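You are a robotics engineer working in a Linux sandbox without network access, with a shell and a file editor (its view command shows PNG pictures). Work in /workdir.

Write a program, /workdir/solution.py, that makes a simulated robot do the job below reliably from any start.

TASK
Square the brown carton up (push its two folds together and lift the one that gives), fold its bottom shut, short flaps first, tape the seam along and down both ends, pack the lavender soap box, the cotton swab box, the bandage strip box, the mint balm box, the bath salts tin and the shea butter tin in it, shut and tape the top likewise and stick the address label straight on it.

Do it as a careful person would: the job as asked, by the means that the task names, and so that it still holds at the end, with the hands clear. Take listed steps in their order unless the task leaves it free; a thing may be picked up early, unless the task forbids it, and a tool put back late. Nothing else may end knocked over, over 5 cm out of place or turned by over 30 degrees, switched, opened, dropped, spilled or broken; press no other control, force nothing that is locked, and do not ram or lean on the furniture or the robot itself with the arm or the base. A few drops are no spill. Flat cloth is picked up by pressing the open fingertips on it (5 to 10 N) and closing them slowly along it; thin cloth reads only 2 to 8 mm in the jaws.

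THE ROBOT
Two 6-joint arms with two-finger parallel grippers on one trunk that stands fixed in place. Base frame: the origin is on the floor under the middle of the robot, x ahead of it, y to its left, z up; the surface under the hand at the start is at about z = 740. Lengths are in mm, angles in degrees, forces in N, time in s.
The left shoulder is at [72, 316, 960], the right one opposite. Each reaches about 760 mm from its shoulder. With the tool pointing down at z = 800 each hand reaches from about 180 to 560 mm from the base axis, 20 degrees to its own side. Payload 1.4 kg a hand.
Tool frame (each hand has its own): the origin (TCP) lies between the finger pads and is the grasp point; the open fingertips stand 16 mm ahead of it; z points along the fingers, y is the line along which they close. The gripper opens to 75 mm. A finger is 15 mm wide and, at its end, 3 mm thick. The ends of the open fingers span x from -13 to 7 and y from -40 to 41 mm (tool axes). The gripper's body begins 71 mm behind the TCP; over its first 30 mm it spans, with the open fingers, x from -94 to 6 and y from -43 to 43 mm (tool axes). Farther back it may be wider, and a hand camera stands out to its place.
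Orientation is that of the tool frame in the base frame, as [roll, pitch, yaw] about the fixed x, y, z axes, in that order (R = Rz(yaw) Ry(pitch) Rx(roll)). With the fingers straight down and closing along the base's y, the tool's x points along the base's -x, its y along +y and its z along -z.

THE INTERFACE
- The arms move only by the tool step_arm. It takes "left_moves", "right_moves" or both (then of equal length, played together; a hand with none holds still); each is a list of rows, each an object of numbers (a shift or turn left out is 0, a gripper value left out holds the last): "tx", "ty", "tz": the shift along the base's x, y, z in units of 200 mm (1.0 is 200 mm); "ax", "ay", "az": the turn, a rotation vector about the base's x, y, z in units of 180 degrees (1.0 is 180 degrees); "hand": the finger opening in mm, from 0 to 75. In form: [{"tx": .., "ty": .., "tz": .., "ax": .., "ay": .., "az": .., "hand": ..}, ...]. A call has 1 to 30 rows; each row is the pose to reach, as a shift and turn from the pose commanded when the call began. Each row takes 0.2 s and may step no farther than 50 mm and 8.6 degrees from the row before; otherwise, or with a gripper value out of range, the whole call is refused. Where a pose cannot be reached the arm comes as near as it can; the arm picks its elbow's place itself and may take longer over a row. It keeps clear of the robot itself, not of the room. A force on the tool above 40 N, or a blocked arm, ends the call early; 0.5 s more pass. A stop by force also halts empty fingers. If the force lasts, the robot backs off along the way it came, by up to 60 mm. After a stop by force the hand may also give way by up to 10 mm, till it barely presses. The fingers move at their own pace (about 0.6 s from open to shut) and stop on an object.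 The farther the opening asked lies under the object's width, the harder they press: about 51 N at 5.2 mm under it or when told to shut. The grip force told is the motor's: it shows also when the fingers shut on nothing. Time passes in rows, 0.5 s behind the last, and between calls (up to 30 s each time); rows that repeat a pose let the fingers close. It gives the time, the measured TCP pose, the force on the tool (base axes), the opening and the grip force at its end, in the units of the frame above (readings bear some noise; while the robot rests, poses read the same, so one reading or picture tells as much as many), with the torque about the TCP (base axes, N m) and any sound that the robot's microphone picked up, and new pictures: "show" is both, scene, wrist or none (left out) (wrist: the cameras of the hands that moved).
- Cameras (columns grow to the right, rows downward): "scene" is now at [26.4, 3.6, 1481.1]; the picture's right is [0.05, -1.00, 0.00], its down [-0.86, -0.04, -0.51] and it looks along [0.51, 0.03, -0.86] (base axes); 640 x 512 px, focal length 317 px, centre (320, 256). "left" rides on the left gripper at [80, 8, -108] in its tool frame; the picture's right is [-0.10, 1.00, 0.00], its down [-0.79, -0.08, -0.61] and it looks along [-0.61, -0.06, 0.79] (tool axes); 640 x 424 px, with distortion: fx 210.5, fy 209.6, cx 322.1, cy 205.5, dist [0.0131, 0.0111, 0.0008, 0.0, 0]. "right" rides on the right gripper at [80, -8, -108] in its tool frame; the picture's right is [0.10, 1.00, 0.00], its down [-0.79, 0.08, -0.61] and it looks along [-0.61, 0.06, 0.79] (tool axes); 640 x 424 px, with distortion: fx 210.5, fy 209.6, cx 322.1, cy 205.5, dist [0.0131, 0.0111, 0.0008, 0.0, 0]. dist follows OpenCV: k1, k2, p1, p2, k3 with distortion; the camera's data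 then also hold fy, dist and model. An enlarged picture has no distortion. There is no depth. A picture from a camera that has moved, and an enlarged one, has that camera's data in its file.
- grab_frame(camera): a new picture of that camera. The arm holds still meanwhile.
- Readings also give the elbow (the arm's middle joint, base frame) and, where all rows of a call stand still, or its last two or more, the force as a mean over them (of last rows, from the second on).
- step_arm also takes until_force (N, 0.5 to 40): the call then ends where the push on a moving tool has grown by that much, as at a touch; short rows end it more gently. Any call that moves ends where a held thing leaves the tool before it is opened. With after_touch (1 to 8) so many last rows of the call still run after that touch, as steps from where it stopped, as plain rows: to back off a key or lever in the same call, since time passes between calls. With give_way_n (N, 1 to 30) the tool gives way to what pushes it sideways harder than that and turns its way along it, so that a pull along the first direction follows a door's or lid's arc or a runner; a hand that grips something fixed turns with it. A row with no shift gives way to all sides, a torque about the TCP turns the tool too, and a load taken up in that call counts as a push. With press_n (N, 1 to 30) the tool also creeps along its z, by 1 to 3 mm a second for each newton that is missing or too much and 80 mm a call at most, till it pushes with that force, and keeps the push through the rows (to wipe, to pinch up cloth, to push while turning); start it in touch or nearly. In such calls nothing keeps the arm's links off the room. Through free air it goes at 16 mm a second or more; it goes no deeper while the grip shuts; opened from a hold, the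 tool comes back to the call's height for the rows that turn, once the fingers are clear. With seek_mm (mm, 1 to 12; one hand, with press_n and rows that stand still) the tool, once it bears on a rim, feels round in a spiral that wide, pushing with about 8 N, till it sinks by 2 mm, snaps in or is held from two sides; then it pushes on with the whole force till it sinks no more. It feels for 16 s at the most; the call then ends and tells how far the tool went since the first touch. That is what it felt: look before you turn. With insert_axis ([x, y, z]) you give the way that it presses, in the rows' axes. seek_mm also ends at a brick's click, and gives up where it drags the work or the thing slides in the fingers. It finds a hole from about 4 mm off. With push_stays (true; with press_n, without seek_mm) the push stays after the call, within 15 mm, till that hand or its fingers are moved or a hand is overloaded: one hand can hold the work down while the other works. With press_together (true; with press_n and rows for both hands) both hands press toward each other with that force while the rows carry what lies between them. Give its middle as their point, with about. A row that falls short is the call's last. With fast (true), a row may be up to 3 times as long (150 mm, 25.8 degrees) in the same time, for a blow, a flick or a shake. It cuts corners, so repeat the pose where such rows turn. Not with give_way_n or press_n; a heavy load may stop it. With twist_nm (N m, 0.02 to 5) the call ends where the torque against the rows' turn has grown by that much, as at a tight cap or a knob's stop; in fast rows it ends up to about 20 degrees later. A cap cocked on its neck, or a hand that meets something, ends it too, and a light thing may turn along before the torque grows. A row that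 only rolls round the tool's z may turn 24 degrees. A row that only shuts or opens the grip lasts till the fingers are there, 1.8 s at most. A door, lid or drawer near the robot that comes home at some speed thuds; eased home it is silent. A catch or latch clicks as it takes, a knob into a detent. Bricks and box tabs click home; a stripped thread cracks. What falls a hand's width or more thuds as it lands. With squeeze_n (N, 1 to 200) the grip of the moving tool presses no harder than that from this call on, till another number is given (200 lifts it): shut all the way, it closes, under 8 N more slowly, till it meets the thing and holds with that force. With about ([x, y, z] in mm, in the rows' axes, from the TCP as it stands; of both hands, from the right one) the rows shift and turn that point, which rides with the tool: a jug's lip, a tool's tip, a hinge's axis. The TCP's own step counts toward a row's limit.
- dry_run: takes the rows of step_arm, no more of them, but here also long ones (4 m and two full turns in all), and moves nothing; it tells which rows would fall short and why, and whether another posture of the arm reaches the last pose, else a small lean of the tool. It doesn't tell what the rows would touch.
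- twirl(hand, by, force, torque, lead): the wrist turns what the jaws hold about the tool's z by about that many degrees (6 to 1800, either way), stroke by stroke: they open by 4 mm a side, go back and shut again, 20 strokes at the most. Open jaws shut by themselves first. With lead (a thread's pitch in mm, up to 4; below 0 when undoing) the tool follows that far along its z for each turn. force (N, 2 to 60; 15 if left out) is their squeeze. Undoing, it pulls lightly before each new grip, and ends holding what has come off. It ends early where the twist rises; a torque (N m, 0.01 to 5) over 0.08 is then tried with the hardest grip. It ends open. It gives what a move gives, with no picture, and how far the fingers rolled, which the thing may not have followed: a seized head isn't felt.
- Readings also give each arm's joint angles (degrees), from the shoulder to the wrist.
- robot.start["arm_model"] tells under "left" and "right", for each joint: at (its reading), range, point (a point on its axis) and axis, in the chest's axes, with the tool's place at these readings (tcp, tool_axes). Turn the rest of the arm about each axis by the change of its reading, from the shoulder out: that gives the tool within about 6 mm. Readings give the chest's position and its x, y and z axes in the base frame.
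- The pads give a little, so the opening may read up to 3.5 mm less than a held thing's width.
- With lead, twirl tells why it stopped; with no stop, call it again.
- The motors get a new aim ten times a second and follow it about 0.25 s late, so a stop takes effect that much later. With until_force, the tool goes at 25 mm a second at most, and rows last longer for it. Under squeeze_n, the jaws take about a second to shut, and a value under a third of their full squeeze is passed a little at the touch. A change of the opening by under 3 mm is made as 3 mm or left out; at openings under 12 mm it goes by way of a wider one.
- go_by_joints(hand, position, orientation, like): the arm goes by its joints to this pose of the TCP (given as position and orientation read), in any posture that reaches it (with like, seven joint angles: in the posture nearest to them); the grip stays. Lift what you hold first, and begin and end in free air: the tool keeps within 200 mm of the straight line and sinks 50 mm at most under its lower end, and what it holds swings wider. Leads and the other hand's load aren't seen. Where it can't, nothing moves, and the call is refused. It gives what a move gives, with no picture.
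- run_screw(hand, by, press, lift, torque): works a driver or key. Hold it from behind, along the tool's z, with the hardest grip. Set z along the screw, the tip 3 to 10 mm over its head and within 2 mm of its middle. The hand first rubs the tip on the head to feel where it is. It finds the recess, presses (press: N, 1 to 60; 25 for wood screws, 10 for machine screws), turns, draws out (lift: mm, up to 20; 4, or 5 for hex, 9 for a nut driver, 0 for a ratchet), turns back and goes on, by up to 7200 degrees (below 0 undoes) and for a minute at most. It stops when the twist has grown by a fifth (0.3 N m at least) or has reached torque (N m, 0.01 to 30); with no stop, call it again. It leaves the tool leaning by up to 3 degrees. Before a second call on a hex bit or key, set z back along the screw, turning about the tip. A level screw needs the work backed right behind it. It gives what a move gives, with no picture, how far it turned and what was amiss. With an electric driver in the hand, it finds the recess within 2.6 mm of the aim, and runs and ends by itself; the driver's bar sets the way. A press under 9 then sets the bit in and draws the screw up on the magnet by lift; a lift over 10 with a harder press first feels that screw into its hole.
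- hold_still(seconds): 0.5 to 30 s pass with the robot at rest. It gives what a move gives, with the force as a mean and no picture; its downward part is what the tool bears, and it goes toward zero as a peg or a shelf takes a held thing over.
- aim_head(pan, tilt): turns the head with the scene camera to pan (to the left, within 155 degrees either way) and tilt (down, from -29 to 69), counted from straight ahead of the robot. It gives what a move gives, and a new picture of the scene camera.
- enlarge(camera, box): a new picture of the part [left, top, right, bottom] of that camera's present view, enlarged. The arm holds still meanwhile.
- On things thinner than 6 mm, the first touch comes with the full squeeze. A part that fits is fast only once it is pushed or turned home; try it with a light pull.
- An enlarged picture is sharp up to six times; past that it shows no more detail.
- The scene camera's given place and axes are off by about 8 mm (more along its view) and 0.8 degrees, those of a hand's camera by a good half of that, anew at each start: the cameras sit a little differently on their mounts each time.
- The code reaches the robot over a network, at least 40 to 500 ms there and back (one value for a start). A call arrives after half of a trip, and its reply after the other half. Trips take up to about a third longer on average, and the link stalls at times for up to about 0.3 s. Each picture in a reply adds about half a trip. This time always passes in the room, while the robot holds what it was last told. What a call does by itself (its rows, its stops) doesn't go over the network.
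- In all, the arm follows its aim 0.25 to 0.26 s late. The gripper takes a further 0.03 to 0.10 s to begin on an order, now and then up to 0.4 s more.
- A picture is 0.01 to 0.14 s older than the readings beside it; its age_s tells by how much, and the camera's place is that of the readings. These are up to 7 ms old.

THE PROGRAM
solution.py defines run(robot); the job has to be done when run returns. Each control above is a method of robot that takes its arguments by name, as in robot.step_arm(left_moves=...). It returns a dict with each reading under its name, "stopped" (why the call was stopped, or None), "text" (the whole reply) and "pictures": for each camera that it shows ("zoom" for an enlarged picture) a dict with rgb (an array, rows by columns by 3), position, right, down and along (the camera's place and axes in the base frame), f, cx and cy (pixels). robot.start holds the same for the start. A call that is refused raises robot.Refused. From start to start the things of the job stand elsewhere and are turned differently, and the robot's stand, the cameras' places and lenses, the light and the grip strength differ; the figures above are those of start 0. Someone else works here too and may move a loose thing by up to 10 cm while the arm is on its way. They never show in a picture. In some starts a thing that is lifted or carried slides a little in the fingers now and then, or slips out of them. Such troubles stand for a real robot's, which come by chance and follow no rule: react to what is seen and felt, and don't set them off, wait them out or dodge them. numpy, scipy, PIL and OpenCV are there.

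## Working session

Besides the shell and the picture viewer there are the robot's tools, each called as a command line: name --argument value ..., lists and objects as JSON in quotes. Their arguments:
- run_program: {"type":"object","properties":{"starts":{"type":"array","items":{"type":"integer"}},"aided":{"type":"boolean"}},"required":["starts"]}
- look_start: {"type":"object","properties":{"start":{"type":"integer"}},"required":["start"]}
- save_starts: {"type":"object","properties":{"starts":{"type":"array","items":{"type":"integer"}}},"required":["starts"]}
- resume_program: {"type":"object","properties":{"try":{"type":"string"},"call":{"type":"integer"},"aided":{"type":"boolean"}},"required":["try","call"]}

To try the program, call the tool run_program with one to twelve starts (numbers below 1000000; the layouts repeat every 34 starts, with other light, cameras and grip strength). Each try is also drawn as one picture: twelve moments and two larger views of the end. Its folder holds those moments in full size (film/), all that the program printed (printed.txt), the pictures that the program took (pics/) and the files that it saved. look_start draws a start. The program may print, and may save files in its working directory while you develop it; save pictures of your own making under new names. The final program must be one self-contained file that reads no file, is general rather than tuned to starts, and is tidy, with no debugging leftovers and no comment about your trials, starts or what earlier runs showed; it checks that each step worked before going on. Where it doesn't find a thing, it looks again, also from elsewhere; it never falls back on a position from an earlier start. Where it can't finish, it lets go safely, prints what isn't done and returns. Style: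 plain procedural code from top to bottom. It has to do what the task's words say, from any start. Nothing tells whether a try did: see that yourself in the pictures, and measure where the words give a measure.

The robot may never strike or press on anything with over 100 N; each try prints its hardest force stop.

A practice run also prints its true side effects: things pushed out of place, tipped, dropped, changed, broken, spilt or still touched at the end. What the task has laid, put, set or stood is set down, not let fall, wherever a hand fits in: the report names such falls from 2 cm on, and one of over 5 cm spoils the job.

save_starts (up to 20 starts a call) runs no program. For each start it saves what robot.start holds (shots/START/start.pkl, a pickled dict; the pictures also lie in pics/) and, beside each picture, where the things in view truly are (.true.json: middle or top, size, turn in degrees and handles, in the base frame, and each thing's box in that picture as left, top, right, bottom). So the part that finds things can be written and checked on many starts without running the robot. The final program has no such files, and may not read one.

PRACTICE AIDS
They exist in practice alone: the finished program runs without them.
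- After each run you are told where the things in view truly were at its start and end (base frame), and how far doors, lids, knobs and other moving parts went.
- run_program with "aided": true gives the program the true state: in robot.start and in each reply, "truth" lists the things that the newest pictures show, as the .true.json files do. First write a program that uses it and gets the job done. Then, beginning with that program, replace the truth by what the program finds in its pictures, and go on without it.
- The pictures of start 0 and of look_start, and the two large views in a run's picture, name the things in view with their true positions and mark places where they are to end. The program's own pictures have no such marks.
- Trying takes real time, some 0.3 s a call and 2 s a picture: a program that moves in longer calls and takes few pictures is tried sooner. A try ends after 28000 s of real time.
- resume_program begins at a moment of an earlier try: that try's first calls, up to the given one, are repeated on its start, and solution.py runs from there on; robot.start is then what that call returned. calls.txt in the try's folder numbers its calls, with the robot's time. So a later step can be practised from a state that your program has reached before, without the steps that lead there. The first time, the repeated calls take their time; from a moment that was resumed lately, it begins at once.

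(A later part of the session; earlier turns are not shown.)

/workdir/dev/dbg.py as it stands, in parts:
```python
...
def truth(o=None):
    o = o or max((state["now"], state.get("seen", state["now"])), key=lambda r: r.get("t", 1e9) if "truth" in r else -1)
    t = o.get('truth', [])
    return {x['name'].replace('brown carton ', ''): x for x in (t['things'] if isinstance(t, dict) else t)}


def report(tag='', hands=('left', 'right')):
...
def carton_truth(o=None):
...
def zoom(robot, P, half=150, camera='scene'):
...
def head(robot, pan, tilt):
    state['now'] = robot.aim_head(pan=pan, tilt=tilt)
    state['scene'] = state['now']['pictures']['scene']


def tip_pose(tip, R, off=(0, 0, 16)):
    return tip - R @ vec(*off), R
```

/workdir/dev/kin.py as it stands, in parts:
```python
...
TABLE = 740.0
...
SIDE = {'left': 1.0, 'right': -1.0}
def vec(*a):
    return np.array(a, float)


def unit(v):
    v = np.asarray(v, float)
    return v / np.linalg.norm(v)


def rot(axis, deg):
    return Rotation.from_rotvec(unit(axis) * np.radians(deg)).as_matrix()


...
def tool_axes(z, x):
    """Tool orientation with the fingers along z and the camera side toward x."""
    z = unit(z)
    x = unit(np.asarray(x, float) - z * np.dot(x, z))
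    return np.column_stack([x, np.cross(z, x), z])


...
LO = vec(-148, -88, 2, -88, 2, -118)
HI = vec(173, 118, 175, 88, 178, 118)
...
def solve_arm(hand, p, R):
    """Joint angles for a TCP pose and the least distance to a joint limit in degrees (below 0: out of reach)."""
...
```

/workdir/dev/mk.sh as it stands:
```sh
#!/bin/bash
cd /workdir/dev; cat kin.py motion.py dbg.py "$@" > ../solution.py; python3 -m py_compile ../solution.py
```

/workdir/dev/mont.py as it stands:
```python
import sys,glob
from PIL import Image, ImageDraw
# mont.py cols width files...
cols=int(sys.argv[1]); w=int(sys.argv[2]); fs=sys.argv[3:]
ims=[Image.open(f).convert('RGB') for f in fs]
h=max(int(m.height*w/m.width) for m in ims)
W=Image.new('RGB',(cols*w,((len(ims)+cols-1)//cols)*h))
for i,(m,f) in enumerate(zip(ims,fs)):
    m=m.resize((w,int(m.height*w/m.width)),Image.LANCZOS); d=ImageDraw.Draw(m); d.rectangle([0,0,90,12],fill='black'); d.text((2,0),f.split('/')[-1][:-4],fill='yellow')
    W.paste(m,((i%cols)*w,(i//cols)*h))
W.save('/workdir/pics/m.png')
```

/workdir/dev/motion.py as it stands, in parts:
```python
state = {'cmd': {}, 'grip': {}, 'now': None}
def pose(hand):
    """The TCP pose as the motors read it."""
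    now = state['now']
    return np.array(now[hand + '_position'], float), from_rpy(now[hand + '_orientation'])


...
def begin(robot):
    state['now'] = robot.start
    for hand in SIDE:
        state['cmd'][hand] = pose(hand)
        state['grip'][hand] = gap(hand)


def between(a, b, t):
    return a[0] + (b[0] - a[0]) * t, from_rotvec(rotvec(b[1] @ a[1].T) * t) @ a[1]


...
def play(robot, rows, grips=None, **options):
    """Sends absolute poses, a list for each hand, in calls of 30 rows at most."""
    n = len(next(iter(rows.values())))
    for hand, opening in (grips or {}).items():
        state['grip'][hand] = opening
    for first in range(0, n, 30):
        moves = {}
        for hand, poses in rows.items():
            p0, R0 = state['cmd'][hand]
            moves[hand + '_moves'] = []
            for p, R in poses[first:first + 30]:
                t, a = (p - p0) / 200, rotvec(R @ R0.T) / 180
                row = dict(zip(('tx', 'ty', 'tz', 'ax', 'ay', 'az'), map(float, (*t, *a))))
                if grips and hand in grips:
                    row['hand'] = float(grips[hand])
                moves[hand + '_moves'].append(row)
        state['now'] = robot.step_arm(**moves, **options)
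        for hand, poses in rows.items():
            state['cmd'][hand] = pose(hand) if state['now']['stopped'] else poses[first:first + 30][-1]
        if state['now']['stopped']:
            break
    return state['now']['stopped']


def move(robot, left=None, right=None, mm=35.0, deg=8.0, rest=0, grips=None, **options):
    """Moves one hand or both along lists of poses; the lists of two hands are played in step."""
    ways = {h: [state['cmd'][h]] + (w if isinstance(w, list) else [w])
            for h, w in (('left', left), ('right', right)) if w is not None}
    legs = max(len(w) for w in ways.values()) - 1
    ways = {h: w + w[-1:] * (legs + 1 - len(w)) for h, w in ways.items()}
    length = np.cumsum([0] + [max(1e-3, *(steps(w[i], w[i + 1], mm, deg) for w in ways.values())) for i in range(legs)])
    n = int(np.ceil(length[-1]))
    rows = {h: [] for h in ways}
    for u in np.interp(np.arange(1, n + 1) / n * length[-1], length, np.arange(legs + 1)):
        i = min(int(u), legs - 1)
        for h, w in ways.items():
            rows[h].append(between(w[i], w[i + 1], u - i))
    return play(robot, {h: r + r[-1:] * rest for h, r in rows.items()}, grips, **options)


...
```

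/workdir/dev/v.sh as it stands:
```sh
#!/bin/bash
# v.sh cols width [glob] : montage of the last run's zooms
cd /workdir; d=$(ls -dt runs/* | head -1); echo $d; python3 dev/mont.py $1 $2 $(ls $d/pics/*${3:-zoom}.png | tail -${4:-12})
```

run_program --starts '[0]' --aided true

```text
start 0: the program ran to its end; ended at 35 s after 21 calls; force stops 0; side effects: none; picture: runs/007_start0/film.png
truly, at the start (base frame, mm): brown carton middle [428.0, 104.0, 742.0], turned -101.0 degrees; lavender soap box middle [505.0, 297.0, 763.0], turned 178.0 degrees; brown carton inside top [387.0, 111.0, 818.0], turned -101.0 degrees; cotton swab box middle [395.0, 300.0, 764.0], turned 178.0 degrees; bandage strip box middle [507.0, 382.0, 762.0], turned 178.0 degrees; mint balm box middle [397.0, 385.0, 766.0], turned 178.0 degrees; bath salts tin middle [510.0, 462.0, 773.0], turned 178.0 degrees; shea butter tin middle [400.0, 465.0, 766.0], turned 178.0 degrees; address label middle [480.0, -398.0, 824.0], turned -90.0 degrees; brown carton back bottom flap middle [316.0, -28.0, 751.0], turned to 0.0 degrees (shut 90.0, open 0.0); brown carton right bottom flap middle [313.0, -63.0, 744.0], turned to -0.0 degrees (shut 90.0, open 0.0); brown carton front bottom flap middle [343.0, 120.0, 742.0], turned to 0.0 degrees (shut 90.0, open 0.0); brown carton back wall middle [401.0, -44.0, 751.0], turned to 178.0 degrees (shut 90.0, open 0.0); brown carton left bottom flap middle [354.0, 153.0, 748.0], turned to 0.0 degrees (shut 90.0, open 0.0); brown carton left wall middle [435.0, 138.0, 748.0], turned to 2.0 degrees (shut 90.0, open 0.0); brown carton back top flap middle [485.0, -60.0, 751.0], turned to 0.0 degrees (shut 90.0, open 0.0)
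truly, at the end (base frame, mm): brown carton middle [428.0, 104.0, 742.0], turned -101.0 degrees; lavender soap box middle [505.0, 297.0, 763.0], turned 178.0 degrees; brown carton inside top [387.0, 111.0, 818.0], turned -101.0 degrees; cotton swab box middle [395.0, 300.0, 764.0], turned 178.0 degrees; bandage strip box middle [507.0, 382.0, 762.0], turned 178.0 degrees; mint balm box middle [397.0, 385.0, 766.0], turned 178.0 degrees; bath salts tin middle [510.0, 462.0, 773.0], turned 178.0 degrees; shea butter tin middle [400.0, 465.0, 766.0], turned 178.0 degrees; address label middle [480.0, -398.0, 824.0], turned -90.0 degrees; brown carton left wall middle [435.0, 138.0, 748.0], turned to 2.0 degrees (shut 90.0, open 0.0); brown carton left bottom flap middle [354.0, 153.0, 748.0], turned to 0.0 degrees (shut 90.0, open 0.0); brown carton left top flap middle [516.0, 123.0, 748.0], turned to 0.0 degrees (shut 90.0, open 0.0); brown carton front bottom flap middle [343.0, 120.0, 742.0], turned to 0.0 degrees (shut 90.0, open 0.0); toiletries work board middle [453.0, 388.0, 744.0], turned 178.0 degrees; brown carton front top flap middle [513.0, 88.0, 742.0], turned to 0.0 degrees (shut 90.0, open 0.0); brown carton back wall middle [401.0, -44.0, 751.0], turned to 178.0 degrees (shut 90.0, open 0.0)
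truly, parts that move: brown carton back bottom flap turns from 90 (shut) to 0 (open) degrees: 0 at the start, 0 to 0 on the way, 0 at the end; brown carton right bottom flap turns from 90 (shut) to 0 (open) degrees: -0 at the start, -0 to -0 on the way, -0 at the end; brown carton front bottom flap turns from 90 (shut) to 0 (open) degrees: 0 at the start, 0 to 0 on the way, 0 at the end; brown carton back wall turns from 90 (shut) to 0 (open) degrees: 178 at the start, 178 to 178 on the way, 178 at the end; brown carton left bottom flap turns from 90 (shut) to 0 (open) degrees: 0 at the start, 0 to 0 on the way, 0 at the end; brown carton left wall turns from 90 (shut) to 0 (open) degrees: 2 at the start, 2 to 2 on the way, 2 at the end; brown carton back top flap turns from 90 (shut) to 0 (open) degrees: 0 at the start, 0 to 0 on the way, 0 at the end; brown carton left top flap turns from 90 (shut) to 0 (open) degrees: 0 at the start, 0 to 0 on the way, 0 at the end
[5.9] down | l p[445. 242. 923.] e[ -9.   8. 170.] a[ 1. -0.  0.] F[ 4. -1.  2.] g0 | r p[ 376. -171.  927.] e[  1.  -2. 172.] a[-0. -0. -0.] F[0. 2. 1.] g0
[7.6] pinch | l p[442. 229. 920.] e[ -9.   8. 168.] a[ 1. -0.  0.] F[5. 0. 0.] g0 | r p[ 378. -154.  928.] e[  1.  -1. 171.] a[ 0. -0.  0.] F[-2. -1. -0.] g0
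   T: c[428.0, 104.0, 742.0] y-101.0 t0 sz[220.0, 96.0, 4.0] lw=2 lbf=0 bw=178 ltf=0 rbf=-0 bbf=0 
[9.5] arc 10 | l p[442. 229. 920.] e[ -9.   8. 168.] a[ 1. -0.  0.] F[ 4. -0. -0.] g0 | r p[ 380. -149.  950.] e[  1.  -0. 169.] a[ 0. -0.  0.] F[-1. -1. -2.] g0
   T: c[428.0, 104.0, 742.0] y-101.0 t0 sz[220.0, 96.0, 4.0] lw=2 lbf=0 ltf=0 bw=178 fbf=0 rbf=-0 
[11.6] arc 25 | l p[442. 229. 920.] e[ -9.   8. 168.] a[ 1. -0.  0.] F[5. 1. 0.] g0 | r p[ 381. -136.  988.] e[ -0.   2. 170.] a[ 0. -0.  0.] F[-6. -2. -3.] g0
   T: c[428.0, 104.0, 742.0] y-101.0 t0 sz[220.0, 96.0, 4.0] lw=2 lbf=0 ltf=0 fbf=0 ftf=0 bw=178 
[14.3] arc 50 | l p[442. 229. 920.] e[ -9.   8. 168.] a[ 1. -0.  0.] F[ 3.  0. -1.] g0 | r p[ 390.  -98. 1034.] e[  1.  -2. 171.] a[ 0. -0.  0.] F[-6. -2. -3.] g0
   T: c[428.0, 104.0, 742.0] y-101.0 t0 sz[220.0, 96.0, 4.0] lw=2 lbf=0 ltf=0 fbf=0 ftf=0 bw=178 
[15.9] arc 90 | l p[442. 229. 921.] e[ -9.   8. 168.] a[ 1. -0.  0.] F[3. 0. 0.] g0 | r p[ 392.  -84. 1042.] e[-14. -76. 147.] a[ 0. -0.  0.] F[-4. -1. -2.] g0
   T: c[428.0, 104.0, 742.0] y-101.0 t0 sz[220.0, 96.0, 4.0] lw=2 lbf=0 ltf=0 fbf=0 ftf=0 bw=178 
[18.3] arc 110 | l p[442. 229. 921.] e[ -9.   8. 168.] a[ 1. -0.  0.] F[4. 0. 0.] g0 | r p[ 398.  -37. 1032.] e[-18. -76. 145.] a[ 1. -1.  0.] F[-5. -4. -3.] g0
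   T: c[428.0, 104.0, 742.0] y-101.0 t0 sz[220.0, 96.0, 4.0] lw=2 lbf=0 ltf=0 fbf=0 ftf=0 bw=178 
[19.8] back | l p[442. 229. 921.] e[ -9.   8. 169.] a[ 1. -0.  0.] F[3. 0. 1.] g0 | r p[ 397.  -42. 1032.] e[  4.  34. 156.] a[ 0. -0. -0.] F[2. 2. 0.] g0
   T: c[428.0, 104.0, 742.0] y-101.0 t0 sz[220.0, 96.0, 4.0] lw=2 lbf=0 ltf=0 fbf=0 ftf=0 bw=178 
   T: c[428.0, 104.0, 742.0] y-101.0 t0 sz[220.0, 96.0, 4.0] lw=2 lbf=0 ltf=0 fbf=0 ftf=0 bw=178 
   T: c[428.0, 104.0, 742.0] y-101.0 t0 sz[220.0, 96.0, 4.0] lw=2 lbf=0 ltf=0 fbf=0 ftf=0 bw=178 
   T: c[428.0, 104.0, 742.0] y-101.0 t0 sz[220.0, 96.0, 4.0] lw=2 lbf=0 ltf=0 fbf=0 ftf=0 bw=178
```

```bash
cd /workdir; dev/v.sh 3 480
```

```text
runs/007_start0
```

View /workdir/pics/m.png

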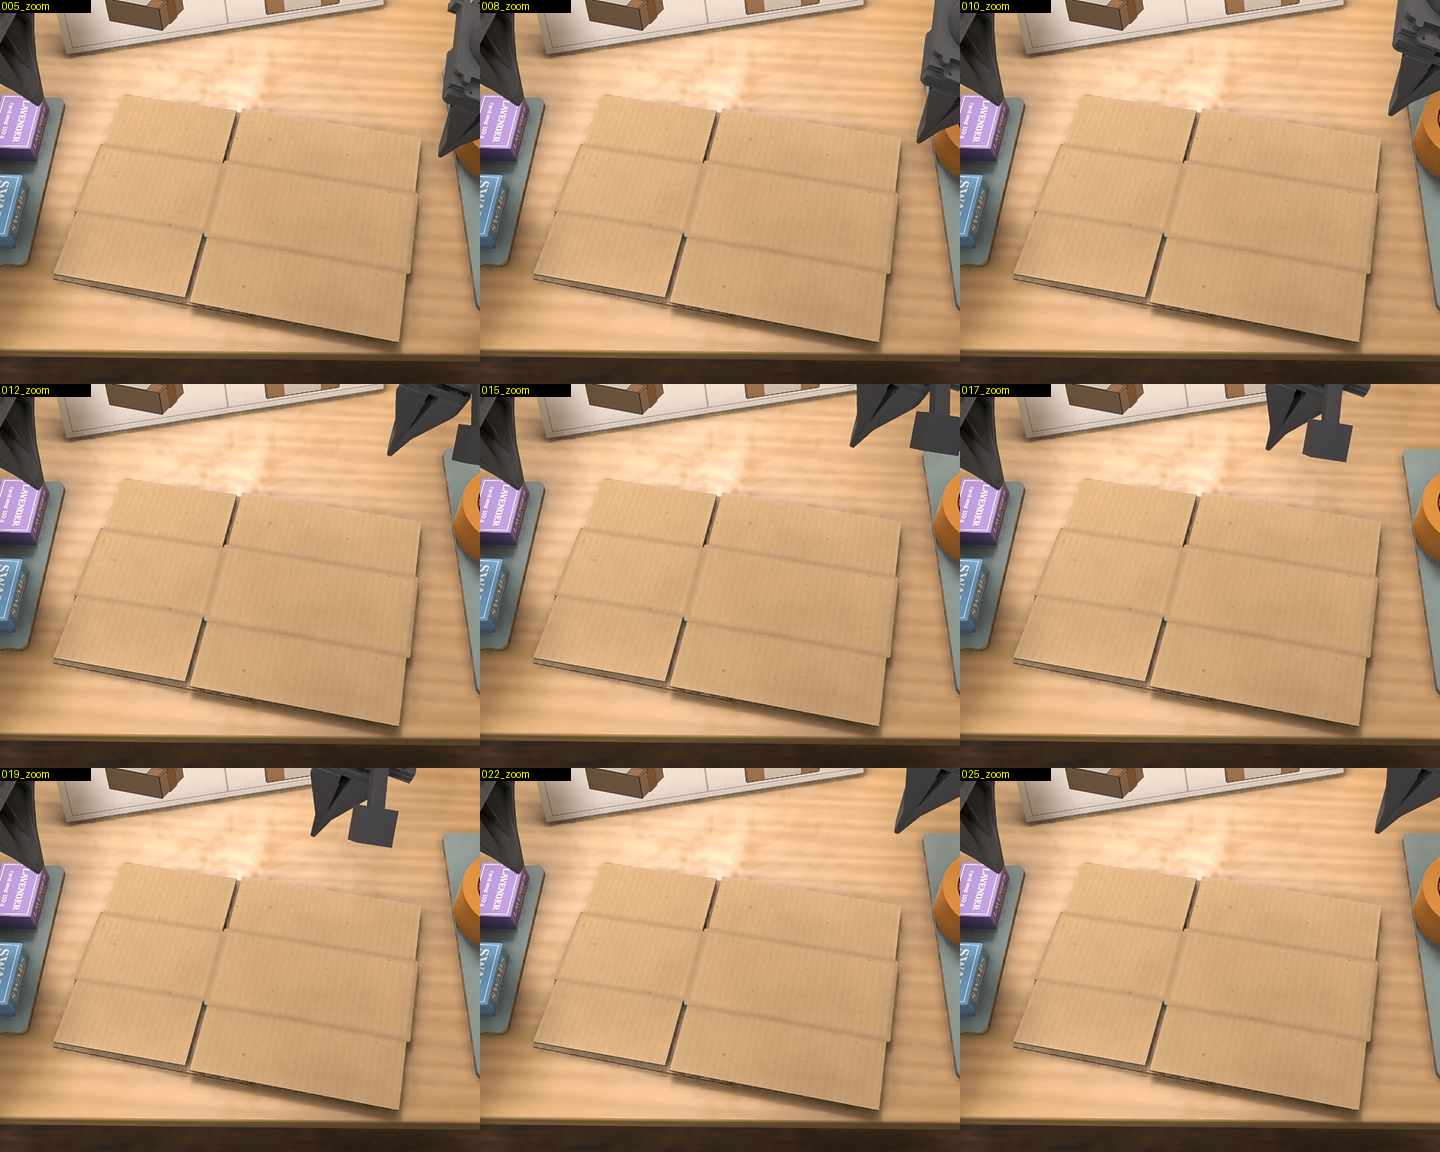

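```bash
cd /workdir; cat runs/007_start0/calls.txt | head -4; cd dev; cat > e4.py <<'E'
def run(robot):
    begin(robot)
    T = truth()
    c = vec(*T['brown carton']['centre']); c[2] = TABLE
    u = rot(Z, T['brown carton']['yaw']) @ X; v = np.cross(Z, u)
    RL = rot(v, -35) @ tool_axes(-Z, -v)
    RR = rot(v, 15) @ tool_axes(-Z, -v)
    lf, rf = c - 124 * u, c + 274 * u
    print(solve_arm('left', *tip_pose(lf + 200 * Z, RL)), solve_arm('right', *tip_pose(rf + 200 * Z, RR)))
    move(robot, left=[tip_pose(lf + 200 * Z, RL), tip_pose(lf + 25 * Z, RL)], right=[tip_pose(rf + 200 * Z, RR), tip_pose(rf + 25 * Z, RR)], grips={'left': 0, 'right': 0}, rest=2)
    print(state['now']['text'][:400]); print([k for k in state['now']])
E
./mk.sh e4.py
```

```text
1 3.0 s step_arm
2 4.3 s aim_head
3 5.9 s step_arm
4 7.6 s step_arm
```

run_program --starts '[0]' --aided true

```text
start 0: the program ran to its end; ended at 3 s after 1 calls; force stops 0; side effects: none; picture: runs/008_start0/film.png
truly, at the start (base frame, mm): brown carton middle [428.0, 104.0, 742.0], turned -101.0 degrees; lavender soap box middle [505.0, 297.0, 763.0], turned 178.0 degrees; brown carton inside top [387.0, 111.0, 818.0], turned -101.0 degrees; cotton swab box middle [395.0, 300.0, 764.0], turned 178.0 degrees; bandage strip box middle [507.0, 382.0, 762.0], turned 178.0 degrees; mint balm box middle [397.0, 385.0, 766.0], turned 178.0 degrees; bath salts tin middle [510.0, 462.0, 773.0], turned 178.0 degrees; shea butter tin middle [400.0, 465.0, 766.0], turned 178.0 degrees; address label middle [480.0, -398.0, 824.0], turned -90.0 degrees; brown carton back bottom flap middle [316.0, -28.0, 751.0], turned to 0.0 degrees (shut 90.0, open 0.0); brown carton right bottom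 flap middle [313.0, -63.0, 744.0], turned to -0.0 degrees (shut 90.0, open 0.0); brown carton front bottom flap middle [343.0, 120.0, 742.0], turned to 0.0 degrees (shut 90.0, open 0.0); brown carton back wall middle [401.0, -44.0, 751.0], turned to 178.0 degrees (shut 90.0, open 0.0); brown carton left bottom flap middle [354.0, 153.0, 748.0], turned to 0.0 degrees (shut 90.0, open 0.0); brown carton left wall middle [435.0, 138.0, 748.0], turned to 2.0 degrees (shut 90.0, open 0.0); brown carton back top flap middle [485.0, -60.0, 751.0], turned to 0.0 degrees (shut 90.0, open 0.0)
truly, at the end (base frame, mm): brown carton middle [428.0, 104.0, 742.0], turned -101.0 degrees; lavender soap box middle [505.0, 297.0, 763.0], turned 178.0 degrees; brown carton inside top [387.0, 111.0, 818.0], turned -101.0 degrees; cotton swab box middle [395.0, 300.0, 764.0], turned 178.0 degrees; bandage strip box middle [507.0, 382.0, 762.0], turned 178.0 degrees; mint balm box middle [397.0, 385.0, 766.0], turned 178.0 degrees; bath salts tin middle [510.0, 462.0, 773.0], turned 178.0 degrees; shea butter tin middle [400.0, 465.0, 766.0], turned 178.0 degrees; address label middle [480.0, -398.0, 824.0], turned -90.0 degrees; brown carton left wall middle [435.0, 138.0, 748.0], turned to 2.0 degrees (shut 90.0, open 0.0); red tape gun middle [453.0, -272.0, 778.0], turned 0.0 degrees; brown carton right wall middle [394.0, -78.0, 744.0], turned to 2.0 degrees (shut 90.0, open 0.0); brown carton left bottom flap middle [354.0, 153.0, 748.0], turned to 0.0 degrees (shut 90.0, open 0.0); brown carton left top flap middle [516.0, 123.0, 748.0], turned to 0.0 degrees (shut 90.0, open 0.0); brown carton back wall middle [401.0, -44.0, 751.0], turned to 178.0 degrees (shut 90.0, open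 0.0); brown carton right bottom flap middle [313.0, -63.0, 744.0], turned to -0.0 degrees (shut 90.0, open 0.0)
truly, parts that move: brown carton back bottom flap turns from 90 (shut) to 0 (open) degrees: 0 at the start, 0 to 0 on the way, 0 at the end; brown carton right bottom flap turns from 90 (shut) to 0 (open) degrees: -0 at the start, -0 to -0 on the way, -0 at the end; brown carton front bottom flap turns from 90 (shut) to 0 (open) degrees: 0 at the start, 0 to 0 on the way, 0 at the end; brown carton back wall turns from 90 (shut) to 0 (open) degrees: 178 at the start, 178 to 178 on the way, 178 at the end; brown carton left bottom flap turns from 90 (shut) to 0 (open) degrees: 0 at the start, 0 to 0 on the way, 0 at the end; brown carton left wall turns from 90 (shut) to 0 (open) degrees: 2 at the start, 2 to 2 on the way, 2 at the end; brown carton back top flap turns from 90 (shut) to 0 (open) degrees: 0 at the start, 0 to 0 on the way, 0 at the end; brown carton left top flap turns from 90 (shut) to 0 (open) degrees: 0 at the start, 0 to 0 on the way, 0 at the end
(array([ -2.54271616,  47.84579545,  50.21640769,  91.24959722,
        56.10804968, -16.38569939]), np.float64(-3.2495972205780106)) (array([12.95336465, 17.48114407, 91.34212551, 64.96819594, 76.31825617,
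       24.6988989 ]), np.float64(23.031804062652796))
t: 3.0
left_position: [447.0, 242.2, 947.3]
left_orientation: [-146.3, 0.4, 169.3]
left_wrist_force: [-4.8, -1.2, -1.8]
left_ft_torque: [0.04, -0.04, -0.01]
left_finger_gap: 0.0
left_gripper_force: 36.0
left_joint angles: [-3.2, 44.8, 0.0, 56.2, 87.6, 57.3, -16.6]
left_elbow: [265.8, 310.8, 1147.0]
left hand out of reach, approached as far as the arm can: row 12 (row 12: joint 4 at its end (1 is a
['stopped', 'text', 't', 'left_position', 'left_orientation', 'left_wrist_force', 'left_ft_torque', 'left_finger_gap', 'left_gripper_force', 'left_joint angles', 'left_elbow', 'left hand out of reach, approached as far as the arm can', 'right_position', 'right_orientation', 'right_wrist_force', 'right_ft_torque', 'right_finger_gap', 'right_gripper_force', 'right_joint angles', 'right_elbow', "left joints allow a turn about the tool's z of", "right joints allow a turn about the tool's z of", 'chest position', 'chest axes', 'head pan, tilt', 'truth', 'pictures']
```

```bash
cd /workdir/dev; cat >> kin.py <<'E'


def margin(hand, target):
    return solve_arm(hand, *target)[1]


def eased(hand, target, spare=1.5):
    """The pose with the least change of the tool's lean or roll that the arm can reach."""
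    p, R = target
    if margin(hand, target) >= spare:
        return target
    q = solve_arm(hand, p, R)[0]
    R = R @ rot(Z, SIDE[hand] * (q[5] - np.clip(q[5], LO[5] + spare + 1, HI[5] - spare - 1)))
    axis = np.cross(unit((p - vec(60, 300 * SIDE[hand], 0)) * vec(1, 1, 0)), Z)
    for lean in np.arange(0, 70, 0.5):
        for sign in (1, -1):
            if margin(hand, (p, rot(axis, sign * lean) @ R)) >= spare:
                return p, rot(axis, sign * lean) @ R
    return target
E
python3 - <<'E'
s=open('motion.py').read()
s=s.replace("""        state['now'] = robot.step_arm(**moves, **options)
        for hand, poses in rows.items():
            state['cmd'][hand] = pose(hand) if state['now']['stopped'] else poses[first:first + 30][-1]
        if state['now']['stopped']:
            break
    return state['now']['stopped']
""","""        now = state['now'] = robot.step_arm(**moves, **options)
        now['stopped'] = now['stopped'] or next((k + ': ' + str(now[k]) for k in now if 'out of reach' in k), None)
        for hand, poses in rows.items():
            state['cmd'][hand] = pose(hand) if now['stopped'] else poses[first:first + 30][-1]
        if now['stopped']:
            break
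    return now['stopped']
""")
s=s.replace("""    ways = {h: [state['cmd'][h]] + (w if isinstance(w, list) else [w])
""","""    ways = {h: [state['cmd'][h]] + [eased(h, t) for t in (w if isinstance(w, list) else [w])]
""")
s=s.replace("rows[h].append(between(w[i], w[i + 1], u - i))","rows[h].append(eased(h, between(w[i], w[i + 1], u - i), 1.0))")
s=s.replace("mm=35.0, deg=8.0","mm=35.0, deg=7.0")
open('motion.py','w').write(s)
E
./mk.sh e3.py
```

```text
(no output)
```

run_program --starts '[0]' --aided true

```text
start 0: the program ran to its end; ended at 41 s after 21 calls; force stops 0; side effects: none; picture: runs/009_start0/film.png
truly, at the start (base frame, mm): brown carton middle [428.0, 104.0, 742.0], turned -101.0 degrees; lavender soap box middle [505.0, 297.0, 763.0], turned 178.0 degrees; brown carton inside top [387.0, 111.0, 818.0], turned -101.0 degrees; cotton swab box middle [395.0, 300.0, 764.0], turned 178.0 degrees; bandage strip box middle [507.0, 382.0, 762.0], turned 178.0 degrees; mint balm box middle [397.0, 385.0, 766.0], turned 178.0 degrees; bath salts tin middle [510.0, 462.0, 773.0], turned 178.0 degrees; shea butter tin middle [400.0, 465.0, 766.0], turned 178.0 degrees; address label middle [480.0, -398.0, 824.0], turned -90.0 degrees; brown carton back bottom flap middle [316.0, -28.0, 751.0], turned to 0.0 degrees (shut 90.0, open 0.0); brown carton right bottom flap middle [313.0, -63.0, 744.0], turned to -0.0 degrees (shut 90.0, open 0.0); brown carton front bottom flap middle [343.0, 120.0, 742.0], turned to 0.0 degrees (shut 90.0, open 0.0); brown carton back wall middle [401.0, -44.0, 751.0], turned to 178.0 degrees (shut 90.0, open 0.0); brown carton left bottom flap middle [354.0, 153.0, 748.0], turned to 0.0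 degrees (shut 90.0, open 0.0); brown carton left wall middle [435.0, 138.0, 748.0], turned to 2.0 degrees (shut 90.0, open 0.0); brown carton back top flap middle [485.0, -60.0, 751.0], turned to 0.0 degrees (shut 90.0, open 0.0)
truly, at the end (base frame, mm): brown carton middle [421.0, 89.0, 742.0], turned -103.0 degrees; lavender soap box middle [505.0, 297.0, 763.0], turned 178.0 degrees; brown carton inside top [380.0, 99.0, 818.0], turned -103.0 degrees; cotton swab box middle [395.0, 300.0, 764.0], turned 178.0 degrees; bandage strip box middle [507.0, 382.0, 762.0], turned 178.0 degrees; mint balm box middle [397.0, 385.0, 766.0], turned 178.0 degrees; bath salts tin middle [510.0, 462.0, 773.0], turned 178.0 degrees; shea butter tin middle [400.0, 465.0, 766.0], turned 178.0 degrees; address label middle [480.0, -398.0, 824.0], turned -90.0 degrees; brown carton left wall middle [438.0, 162.0, 810.0], turned to 59.9 degrees (shut 90.0, open 0.0); brown carton left bottom flap middle [358.0, 180.0, 810.0], turned to 0.0 degrees (shut 90.0, open 0.0); brown carton left top flap middle [518.0, 143.0, 809.0], turned to 1.1 degrees (shut 90.0, open 0.0); brown carton right wall middle [388.0, -56.0, 808.0], turned to 59.9 degrees (shut 90.0, open 0.0); toiletries work board middle [453.0, 388.0, 744.0], turned 178.0 degrees; brown carton right top flap middle [468.0, -74.0, 808.0], turned to -0.0 degrees (shut 90.0, open 0.0); brown carton front bottom flap middle [337.0, 109.0, 742.0], turned to 0.6 degrees (shut 90.0, open 0.0)
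truly, parts that move: brown carton back bottom flap turns from 90 (shut) to 0 (open) degrees: 0 at the start, 0 to 0 on the way, 0 at the end; brown carton right bottom flap turns from 90 (shut) to 0 (open) degrees: -0 at the start, -0 to -0 on the way, -0 at the end; brown carton front bottom flap turns from 90 (shut) to 0 (open) degrees: 0 at the start, 0 to 0.6 on the way, 0.6 at the end; brown carton back wall turns from 90 (shut) to 0 (open) degrees: 178 at the start, 57.2 to 178 on the way, 97.9 at the end; brown carton left bottom flap turns from 90 (shut) to 0 (open) degrees: 0 at the start, 0 to 0 on the way, 0 at the end; brown carton left wall turns from 90 (shut) to 0 (open) degrees: 2 at the start, 2 to 122.8 on the way, 59.9 at the end; brown carton back top flap turns from 90 (shut) to 0 (open) degrees: 0 at the start, 0 to 0 on the way, 0 at the end; brown carton left top flap turns from 90 (shut) to 0 (open) degrees: 0 at the start, 0 to 4.3 on the way, 1.1 at the end
[7.3] down | l p[453. 235. 757.] e[-1.  0.  5.] a[-0.  0.  0.] F[-4.  0.  6.] g0 | r p[ 376. -171.  756.] e[ 1. -2.  1.] a[-0.  0. -0.] F[0. 2. 1.] g0
[9.1] pinch | l p[452. 232. 756.] e[ 2. 11.  4.] a[ 1. -0. -0.] F[ 6. 10. 14.] g0 | r p[ 379. -155.  758.] e[ 1. -1.  1.] a[-0. -0.  0.] F[-3. -1.  1.] g0
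   T: c[429.0, 107.0, 742.0] y-101.0 t0 sz[220.0, 96.0, 4.0] lw=2 rbf=-0 bw=178 lbf=0 ltf=0 bbf=0 btf=0 
[10.9] arc 10 | l p[452. 232. 756.] e[ 2. 11.  4.] a[ 1. -0. -0.] F[ 5. 11. 14.] g0 | r p[ 378. -150.  779.] e[-0. -1. -2.] a[0. 0. 0.] F[ 1. -0. -3.] g0
   T: c[429.0, 111.0, 748.0] y-101.0 t3 sz[220.0, 96.0, 4.0] lw=2 rbf=-0 bw=178 lbf=0 ltf=0 bbf=0 btf=0 
[12.9] arc 25 | l p[452. 232. 756.] e[ 2. 11.  4.] a[ 1. -0. -0.] F[ 6. 11. 13.] g0 | r p[ 379. -139.  814.] e[-2. -1. -3.] a[-0.  0.  0.] F[ 1. -1. -4.] g0
   T: c[430.0, 119.0, 758.0] y-101.0 t9 sz[220.0, 96.0, 4.0] lw=2 lbf=0 ltf=0 rbf=-0 bw=178 bbf=0 btf=0 
[15.6] arc 50 | l p[452. 232. 756.] e[ 2. 11.  4.] a[ 2. -0. -0.] F[ 5. 11. 12.] g0 | r p[ 376. -125.  859.] e[-13. -28.  -3.] a[-7.  3.  1.] F[ -5. -11.   1.] g0
   T: c[429.0, 122.0, 771.0] y-102.0 t15 sz[220.0, 96.0, 4.0] lw=2 rw=2 lbf=0 ltf=0 rbf=-0 bw=178 fbf=0 
[19.2] arc 90 | l p[452. 232. 756.] e[ 2. 11.  4.] a[ 2. -0. -0.] F[ 4. 10. 14.] g0 | r p[390. -21. 905.] e[-17. -13.  10.] a[-2.  3.  1.] F[-4. -6. 14.] g0
   T: c[424.0, 117.0, 743.0] y-104.0 t1 sz[220.0, 96.0, 4.0] lw=86 rw=86 lbf=0 ltf=0 bw=94 rbf=-0 rtf=-0 
[21.7] arc 110 | l p[452. 232. 756.] e[ 2. 11.  4.] a[ 2. -0.  0.] F[ 3. 11. 12.] g0 | r p[408.  40. 892.] e[-7.  1.  4.] a[1. 2. 0.] F[-7. -4.  2.] g0
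   T: c[417.0, 87.0, 749.0] y-104.0 t4 sz[220.0, 96.0, 4.0] lw=123 rw=123 lbf=0 ltf=4 bw=57 rbf=-0 rtf=-0 
[25.9] back | l p[452. 232. 756.] e[ 2. 11.  4.] a[ 2. -0.  0.] F[ 3. 10. 13.] g0 | r p[387. -56. 901.] e[-6. 21. 24.] a[ 8.  2. -0.] F[-2. -2. 26.] g0
   T: c[419.0, 85.0, 742.0] y-104.0 t0 sz[220.0, 96.0, 4.0] lw=82 rw=82 lbf=0 ltf=1 bw=98 rtf=-0 rbf=-0 
   T: c[421.0, 89.0, 742.0] y-103.0 t0 sz[220.0, 96.0, 4.0] lw=60 lbf=0 ltf=1 rw=60 rtf=-0 fbf=1 
   T: c[421.0, 89.0, 742.0] y-103.0 t0 sz[220.0, 96.0, 4.0] lw=60 lbf=0 ltf=1 rw=60 rtf=-0 fbf=1 
   T: c[421.0, 89.0, 742.0] y-103.0 t0 sz[220.0, 96.0, 4.0] lw=60 lbf=0 ltf=1 rw=60 rtf=-0 fbf=1
```

```bash
cd /workdir; dev/v.sh 3 480
```

```text
runs/009_start0
```

View /workdir/pics/m.png

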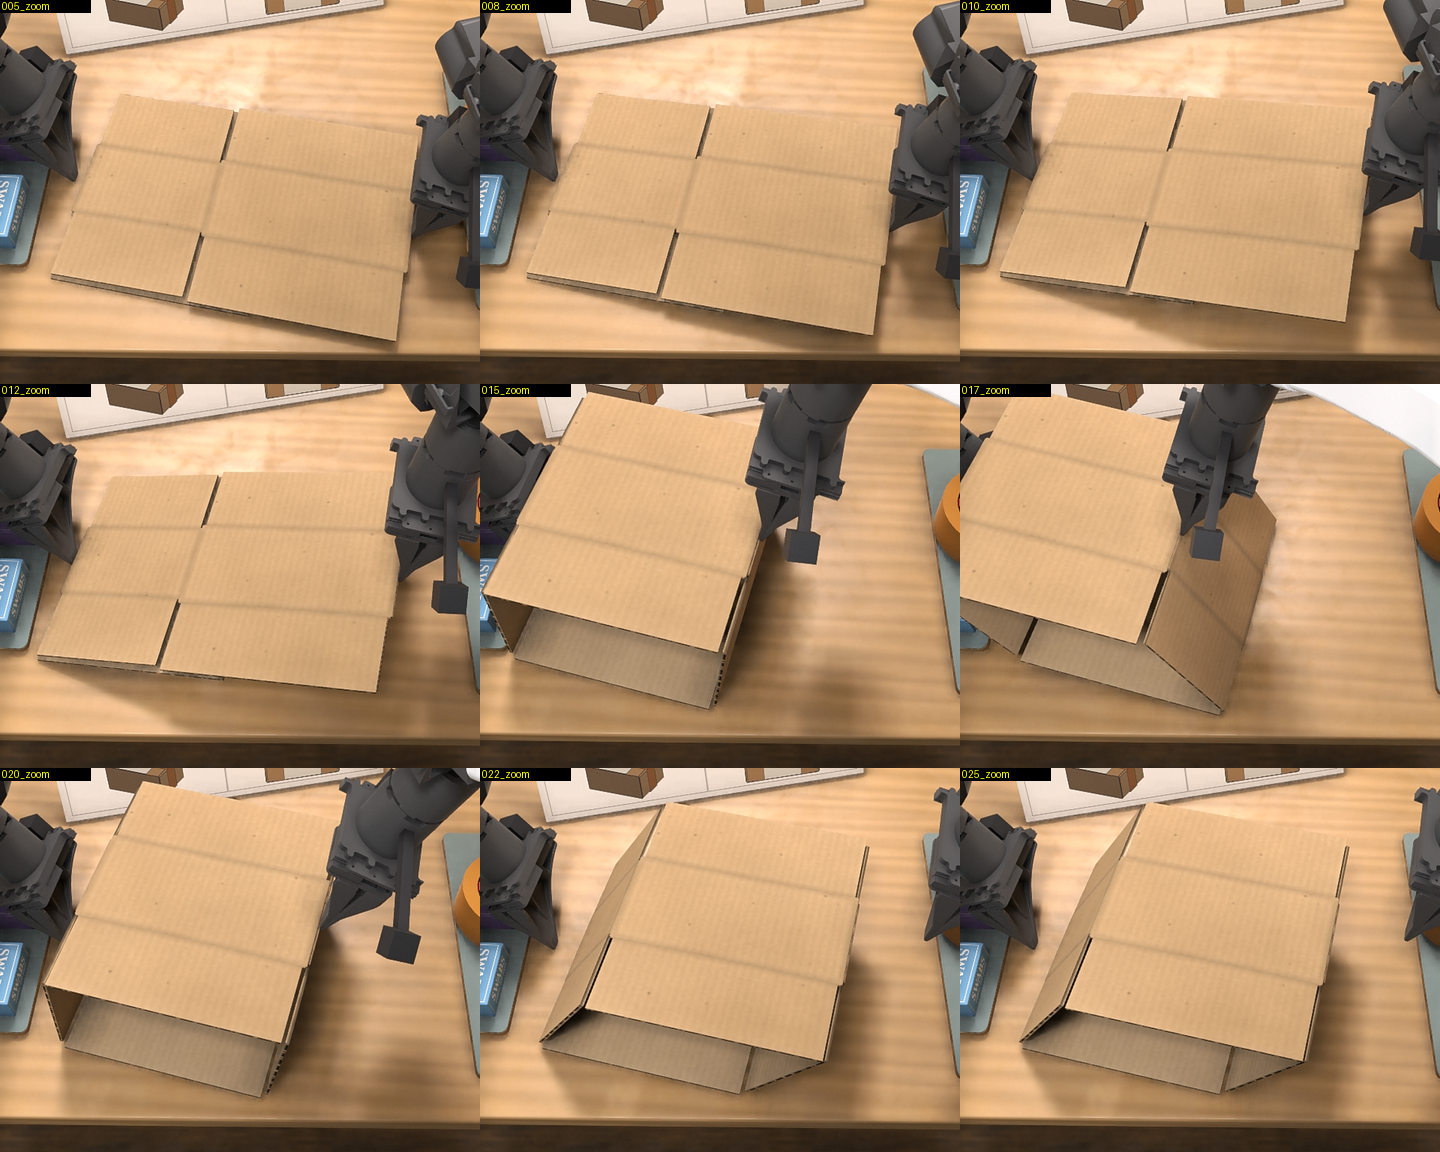

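```bash
cd /workdir/dev; cat ../runs/009_start0/calls.txt | tail -2; cat > e4.py <<'E'
def run(robot):
    begin(robot)
    head(robot, 0, 58)
    T = carton_truth()
    c = vec(*T['brown carton']['centre']); c[2] = TABLE
    u = rot(Z, T['brown carton']['yaw']) @ X; v = np.cross(Z, u)
    RL = rot(v, -35) @ tool_axes(-Z, -v)
    RR = rot(v, 25) @ tool_axes(-Z, -v)
    move(robot, left=[tip_pose(c - 135 * u + 12 * Z, RL)], right=tip_pose(c + 330 * u + 150 * Z, RR), mm=20)
    move(robot, left=[tip_pose(c - 125 * u + 5 * Z, RL), tip_pose(c + 10 * u + 5 * Z, RL)], mm=10)
    head(robot, 0, 58)
    T = carton_truth()
    c = vec(*T['brown carton']['centre']); c[2] = TABLE
    u = rot(Z, T['brown carton']['yaw']) @ X; v = np.cross(Z, u)
    def arc(a, r=135):
        return tip_pose(c + 110 * u + r * (np.cos(np.radians(a)) * u + np.sin(np.radians(a)) * Z), RR)
    def see(tag):
        report(tag); zoom(robot, c + 0 * u + 40 * Z, 260); carton_truth()
    move(robot, right=[arc(45, 170), arc(50)], mm=20)
    move(robot, right=[arc(b) for b in range(55, 116, 5)], mm=8); see('115')
    move(robot, right=[arc(120, 130)], left=[tip_pose(c - 135 * u + 10 * Z, RL)], mm=8); see('120')
    move(robot, left=[tip_pose(c - 230 * u + 110 * Z, RL), tip_pose(c - 330 * u + 200 * Z, RL)]); see('free')
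    for top in (140, 160, 176):
        move(robot, right=[arc(b, 130) for b in range(120, top + 1, 4)], mm=8); see(f'{top}')
        move(robot, right=[arc(b, 140) for b in range(top, 55, -5)], mm=12); see('released')
        move(robot, right=[arc(b) for b in range(60, 121, 5)], mm=12)
E
./mk.sh e4.py
```

```text
20 40.5 s hold_still
21 40.7 s enlarge
```

resume_program --try "009_start0" --call 21 --aided true

```text
start 0: the program ran to its end; ended at 95 s after 26 calls; force stops 3, the hardest at 50 N; side effects: care carton right is still touched; picture: runs/010_start0/film.png
truly, at the start (base frame, mm): brown carton middle [428.0, 104.0, 742.0], turned -101.0 degrees; lavender soap box middle [505.0, 297.0, 763.0], turned 178.0 degrees; brown carton inside top [387.0, 111.0, 818.0], turned -101.0 degrees; cotton swab box middle [395.0, 300.0, 764.0], turned 178.0 degrees; bandage strip box middle [507.0, 382.0, 762.0], turned 178.0 degrees; mint balm box middle [397.0, 385.0, 766.0], turned 178.0 degrees; bath salts tin middle [510.0, 462.0, 773.0], turned 178.0 degrees; shea butter tin middle [400.0, 465.0, 766.0], turned 178.0 degrees; address label middle [480.0, -398.0, 824.0], turned -90.0 degrees; brown carton back bottom flap middle [316.0, -28.0, 751.0], turned to 0.0 degrees (shut 90.0, open 0.0); brown carton right bottom flap middle [313.0, -63.0, 744.0], turned to -0.0 degrees (shut 90.0, open 0.0); brown carton front bottom flap middle [343.0, 120.0, 742.0], turned to 0.0 degrees (shut 90.0, open 0.0); brown carton back wall middle [401.0, -44.0, 751.0], turned to 178.0 degrees (shut 90.0, open 0.0); brown carton left bottom flap middle [354.0, 153.0, 748.0], turned to 0.0 degrees (shut 90.0, open 0.0); brown carton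 left wall middle [435.0, 138.0, 748.0], turned to 2.0 degrees (shut 90.0, open 0.0); brown carton back top flap middle [485.0, -60.0, 751.0], turned to 0.0 degrees (shut 90.0, open 0.0)
truly, at the end (base frame, mm): brown carton middle [441.0, 141.0, 743.0], turned -98.0 degrees; lavender soap box middle [506.0, 302.0, 763.0], turned 176.0 degrees; brown carton inside top [401.0, 146.0, 820.0], turned -98.0 degrees; cotton swab box middle [395.0, 317.0, 764.0], turned 176.0 degrees; bandage strip box middle [507.0, 382.0, 762.0], turned 178.0 degrees; mint balm box middle [398.0, 385.0, 766.0], turned 178.0 degrees; bath salts tin middle [510.0, 462.0, 773.0], turned 178.0 degrees; shea butter tin middle [400.0, 465.0, 766.0], turned 178.0 degrees; brown carton right wall middle [428.0, 33.0, 820.0], turned to 92.6 degrees (shut 90.0, open 0.0); brown carton right bottom flap middle [347.0, 44.0, 821.0], turned to -0.0 degrees (shut 90.0, open 0.0); brown carton right top flap middle [510.0, 22.0, 818.0], turned to -0.0 degrees (shut 90.0, open 0.0); brown carton back wall middle [445.0, 147.0, 896.0], turned to 87.4 degrees (shut 90.0, open 0.0); brown carton back bottom flap middle [359.0, 158.0, 899.0], turned to -1.2 degrees (shut 90.0, open 0.0); brown carton back top flap middle [530.0, 135.0, 895.0], turned to -0.7 degrees (shut 90.0, open 0.0); brown carton front bottom flap middle [356.0, 152.0, 745.0], turned to 0.4 degrees (shut 90.0, open 0.0); brown carton left wall middle [458.0, 255.0, 820.0], turned to 92.6 degrees (shut 90.0, open 0.0)
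truly, parts that move: brown carton back bottom flap turns from 90 (shut) to 0 (open) degrees: 0 at the start, -2.2 to 0 on the way, -1.2 at the end; brown carton right bottom flap turns from 90 (shut) to 0 (open) degrees: -0 at the start, -0 to -0 on the way, -0 at the end; brown carton front bottom flap turns from 90 (shut) to 0 (open) degrees: 0 at the start, 0 to 0.6 on the way, 0.4 at the end; brown carton back wall turns from 90 (shut) to 0 (open) degrees: 178 at the start, 45 to 178 on the way, 87.4 at the end; brown carton left bottom flap turns from 90 (shut) to 0 (open) degrees: 0 at the start, 0 to 0 on the way, 0 at the end; brown carton left wall turns from 90 (shut) to 0 (open) degrees: 2 at the start, 2 to 135 on the way, 92.6 at the end; brown carton back top flap turns from 90 (shut) to 0 (open) degrees: 0 at the start, -0.7 to 0 on the way, -0.7 at the end; brown carton left top flap turns from 90 (shut) to 0 (open) degrees: 0 at the start, 0 to 4.3 on the way, 1 at the end
 1.] F[-7. -8.  0.] g0
   T: c[397.0, 35.0, 753.0] y-108.0 t6 sz[220.0, 96.0, 4.0] rw=132 lw=132 rtf=-0 ltf=3 rbf=-0 lbf=0 bw=48 
[56.1] 120 | l p[453. 213. 761.] e[-0. -0. -2.] a[0. 0. 1.] F[-4.  0. -0.] g0 | r p[398.  18. 866.] e[-7. -4. -1.] a[-1.  1.  1.] F[1. 0. 3.] g0
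   T: c[407.0, 56.0, 755.0] y-106.0 t7 sz[220.0, 96.0, 4.0] rw=135 lw=135 rtf=-0 rbf=-0 lbf=0 ltf=4 bw=45 
[58.8] free | l p[500. 399. 951.] e[ 1. -3. -2.] a[-0.  1.  0.] F[ 0.  0. -3.] g0 | r p[402.  22. 867.] e[-4. -1.  0.] a[-0.  0.  1.] F[ 1. -2.  1.] g0
   T: c[412.0, 66.0, 742.0] y-106.0 t0 sz[220.0, 96.0, 4.0] rw=126 rtf=-0 rbf=-0 bw=54 btf=-1 bbf=0 ftf=0 
[61.1] 140 | l p[500. 399. 951.] e[ 1. -3. -2.] a[-0.  1.  0.] F[ 1. -0. -1.] g0 | r p[414.  63. 850.] e[-0.  6. 12.] a[3. 0. 0.] F[-4. -8. 12.] g0
   T: c[419.0, 92.0, 742.0] y-106.0 t0 sz[220.0, 96.0, 4.0] rw=135 rtf=-0 rbf=-0 bw=45 ftf=0 fbf=1 btf=-1 
[65.8] released | l p[501. 399. 952.] e[ 1. -3. -2.] a[-0.  1.  0.] F[ 2.  1. -0.] g0 | r p[ 370. -110.  876.] e[-3. -2.  0.] a[-0.  0. -0.] F[ 3.  1. -0.] g0
   T: c[421.0, 95.0, 742.0] y-106.0 t0 sz[220.0, 96.0, 4.0] rw=88 rtf=-0 rbf=-0 bw=92 btf=-1 
[72.8] 160 | l p[501. 399. 952.] e[ 1. -3. -1.] a[-0.  0.  0.] F[ 1. -0. -1.] g0 | r p[415.  76. 819.] e[-4. -2. 20.] a[2. 2. 1.] F[ -3. -16.  28.] g0
   T: c[432.0, 129.0, 742.0] y-101.0 t0 sz[220.0, 96.0, 4.0] rw=135 rbf=-0 rtf=-0 fbf=1 ftf=0 bw=45 bbf=-2 
[78.2] released | l p[501. 399. 952.] e[ 1. -3. -1.] a[-0.  0.  0.] F[ 1. -0. -1.] g0 | r p[ 370. -108.  874.] e[-3. -0. -2.] a[-0.  0. -0.] F[ 3.  1. -1.] g0
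   T: c[433.0, 134.0, 743.0] y-101.0 t1 sz[220.0, 96.0, 4.0] rw=90 rbf=-0 rtf=-0 lw=90 ltf=1 
[86.4] 176 | l p[501. 399. 952.] e[ 1. -3. -1.] a[-0.  0.  0.] F[ 0.  1. -0.] g0 | r p[413.  74. 816.] e[0. 0. 0.] a[0. 0. 0.] F[5. 0. 5.] g0 STOP stopped in row 16 (right hand): the force on the tool passed its limit at 50 N (the readings are from after the stop); the commanded pose is now the measured one
   T: c[442.0, 140.0, 745.0] y-98.0 t1 sz[220.0, 96.0, 4.0] rw=135 rbf=-0 rtf=-0 fbf=0 ftf=1 bw=45 lw=135 
[88.2] released | l p[501. 400. 952.] e[ 1. -3. -1.] a[-0.  0.  0.] F[-3. -2. -2.] g0 | r p[411.  74. 815.] e[0. 0. 0.] a[0. 0. 0.] F[ 3. -2.  8.] g0 STOP stopped in row 4 (right hand): the force on the tool passed its limit at 44 N (the readings are from after the stop); the commanded pose is now the measured one
   T: c[441.0, 140.0, 744.0] y-98.0 t1 sz[220.0, 96.0, 4.0] rw=135 rbf=-0 rtf=-0 fbf=0 ftf=1 bw=45 lw=135
```

```bash
cd /workdir; dev/v.sh 3 480
```

```text
runs/010_start0
```

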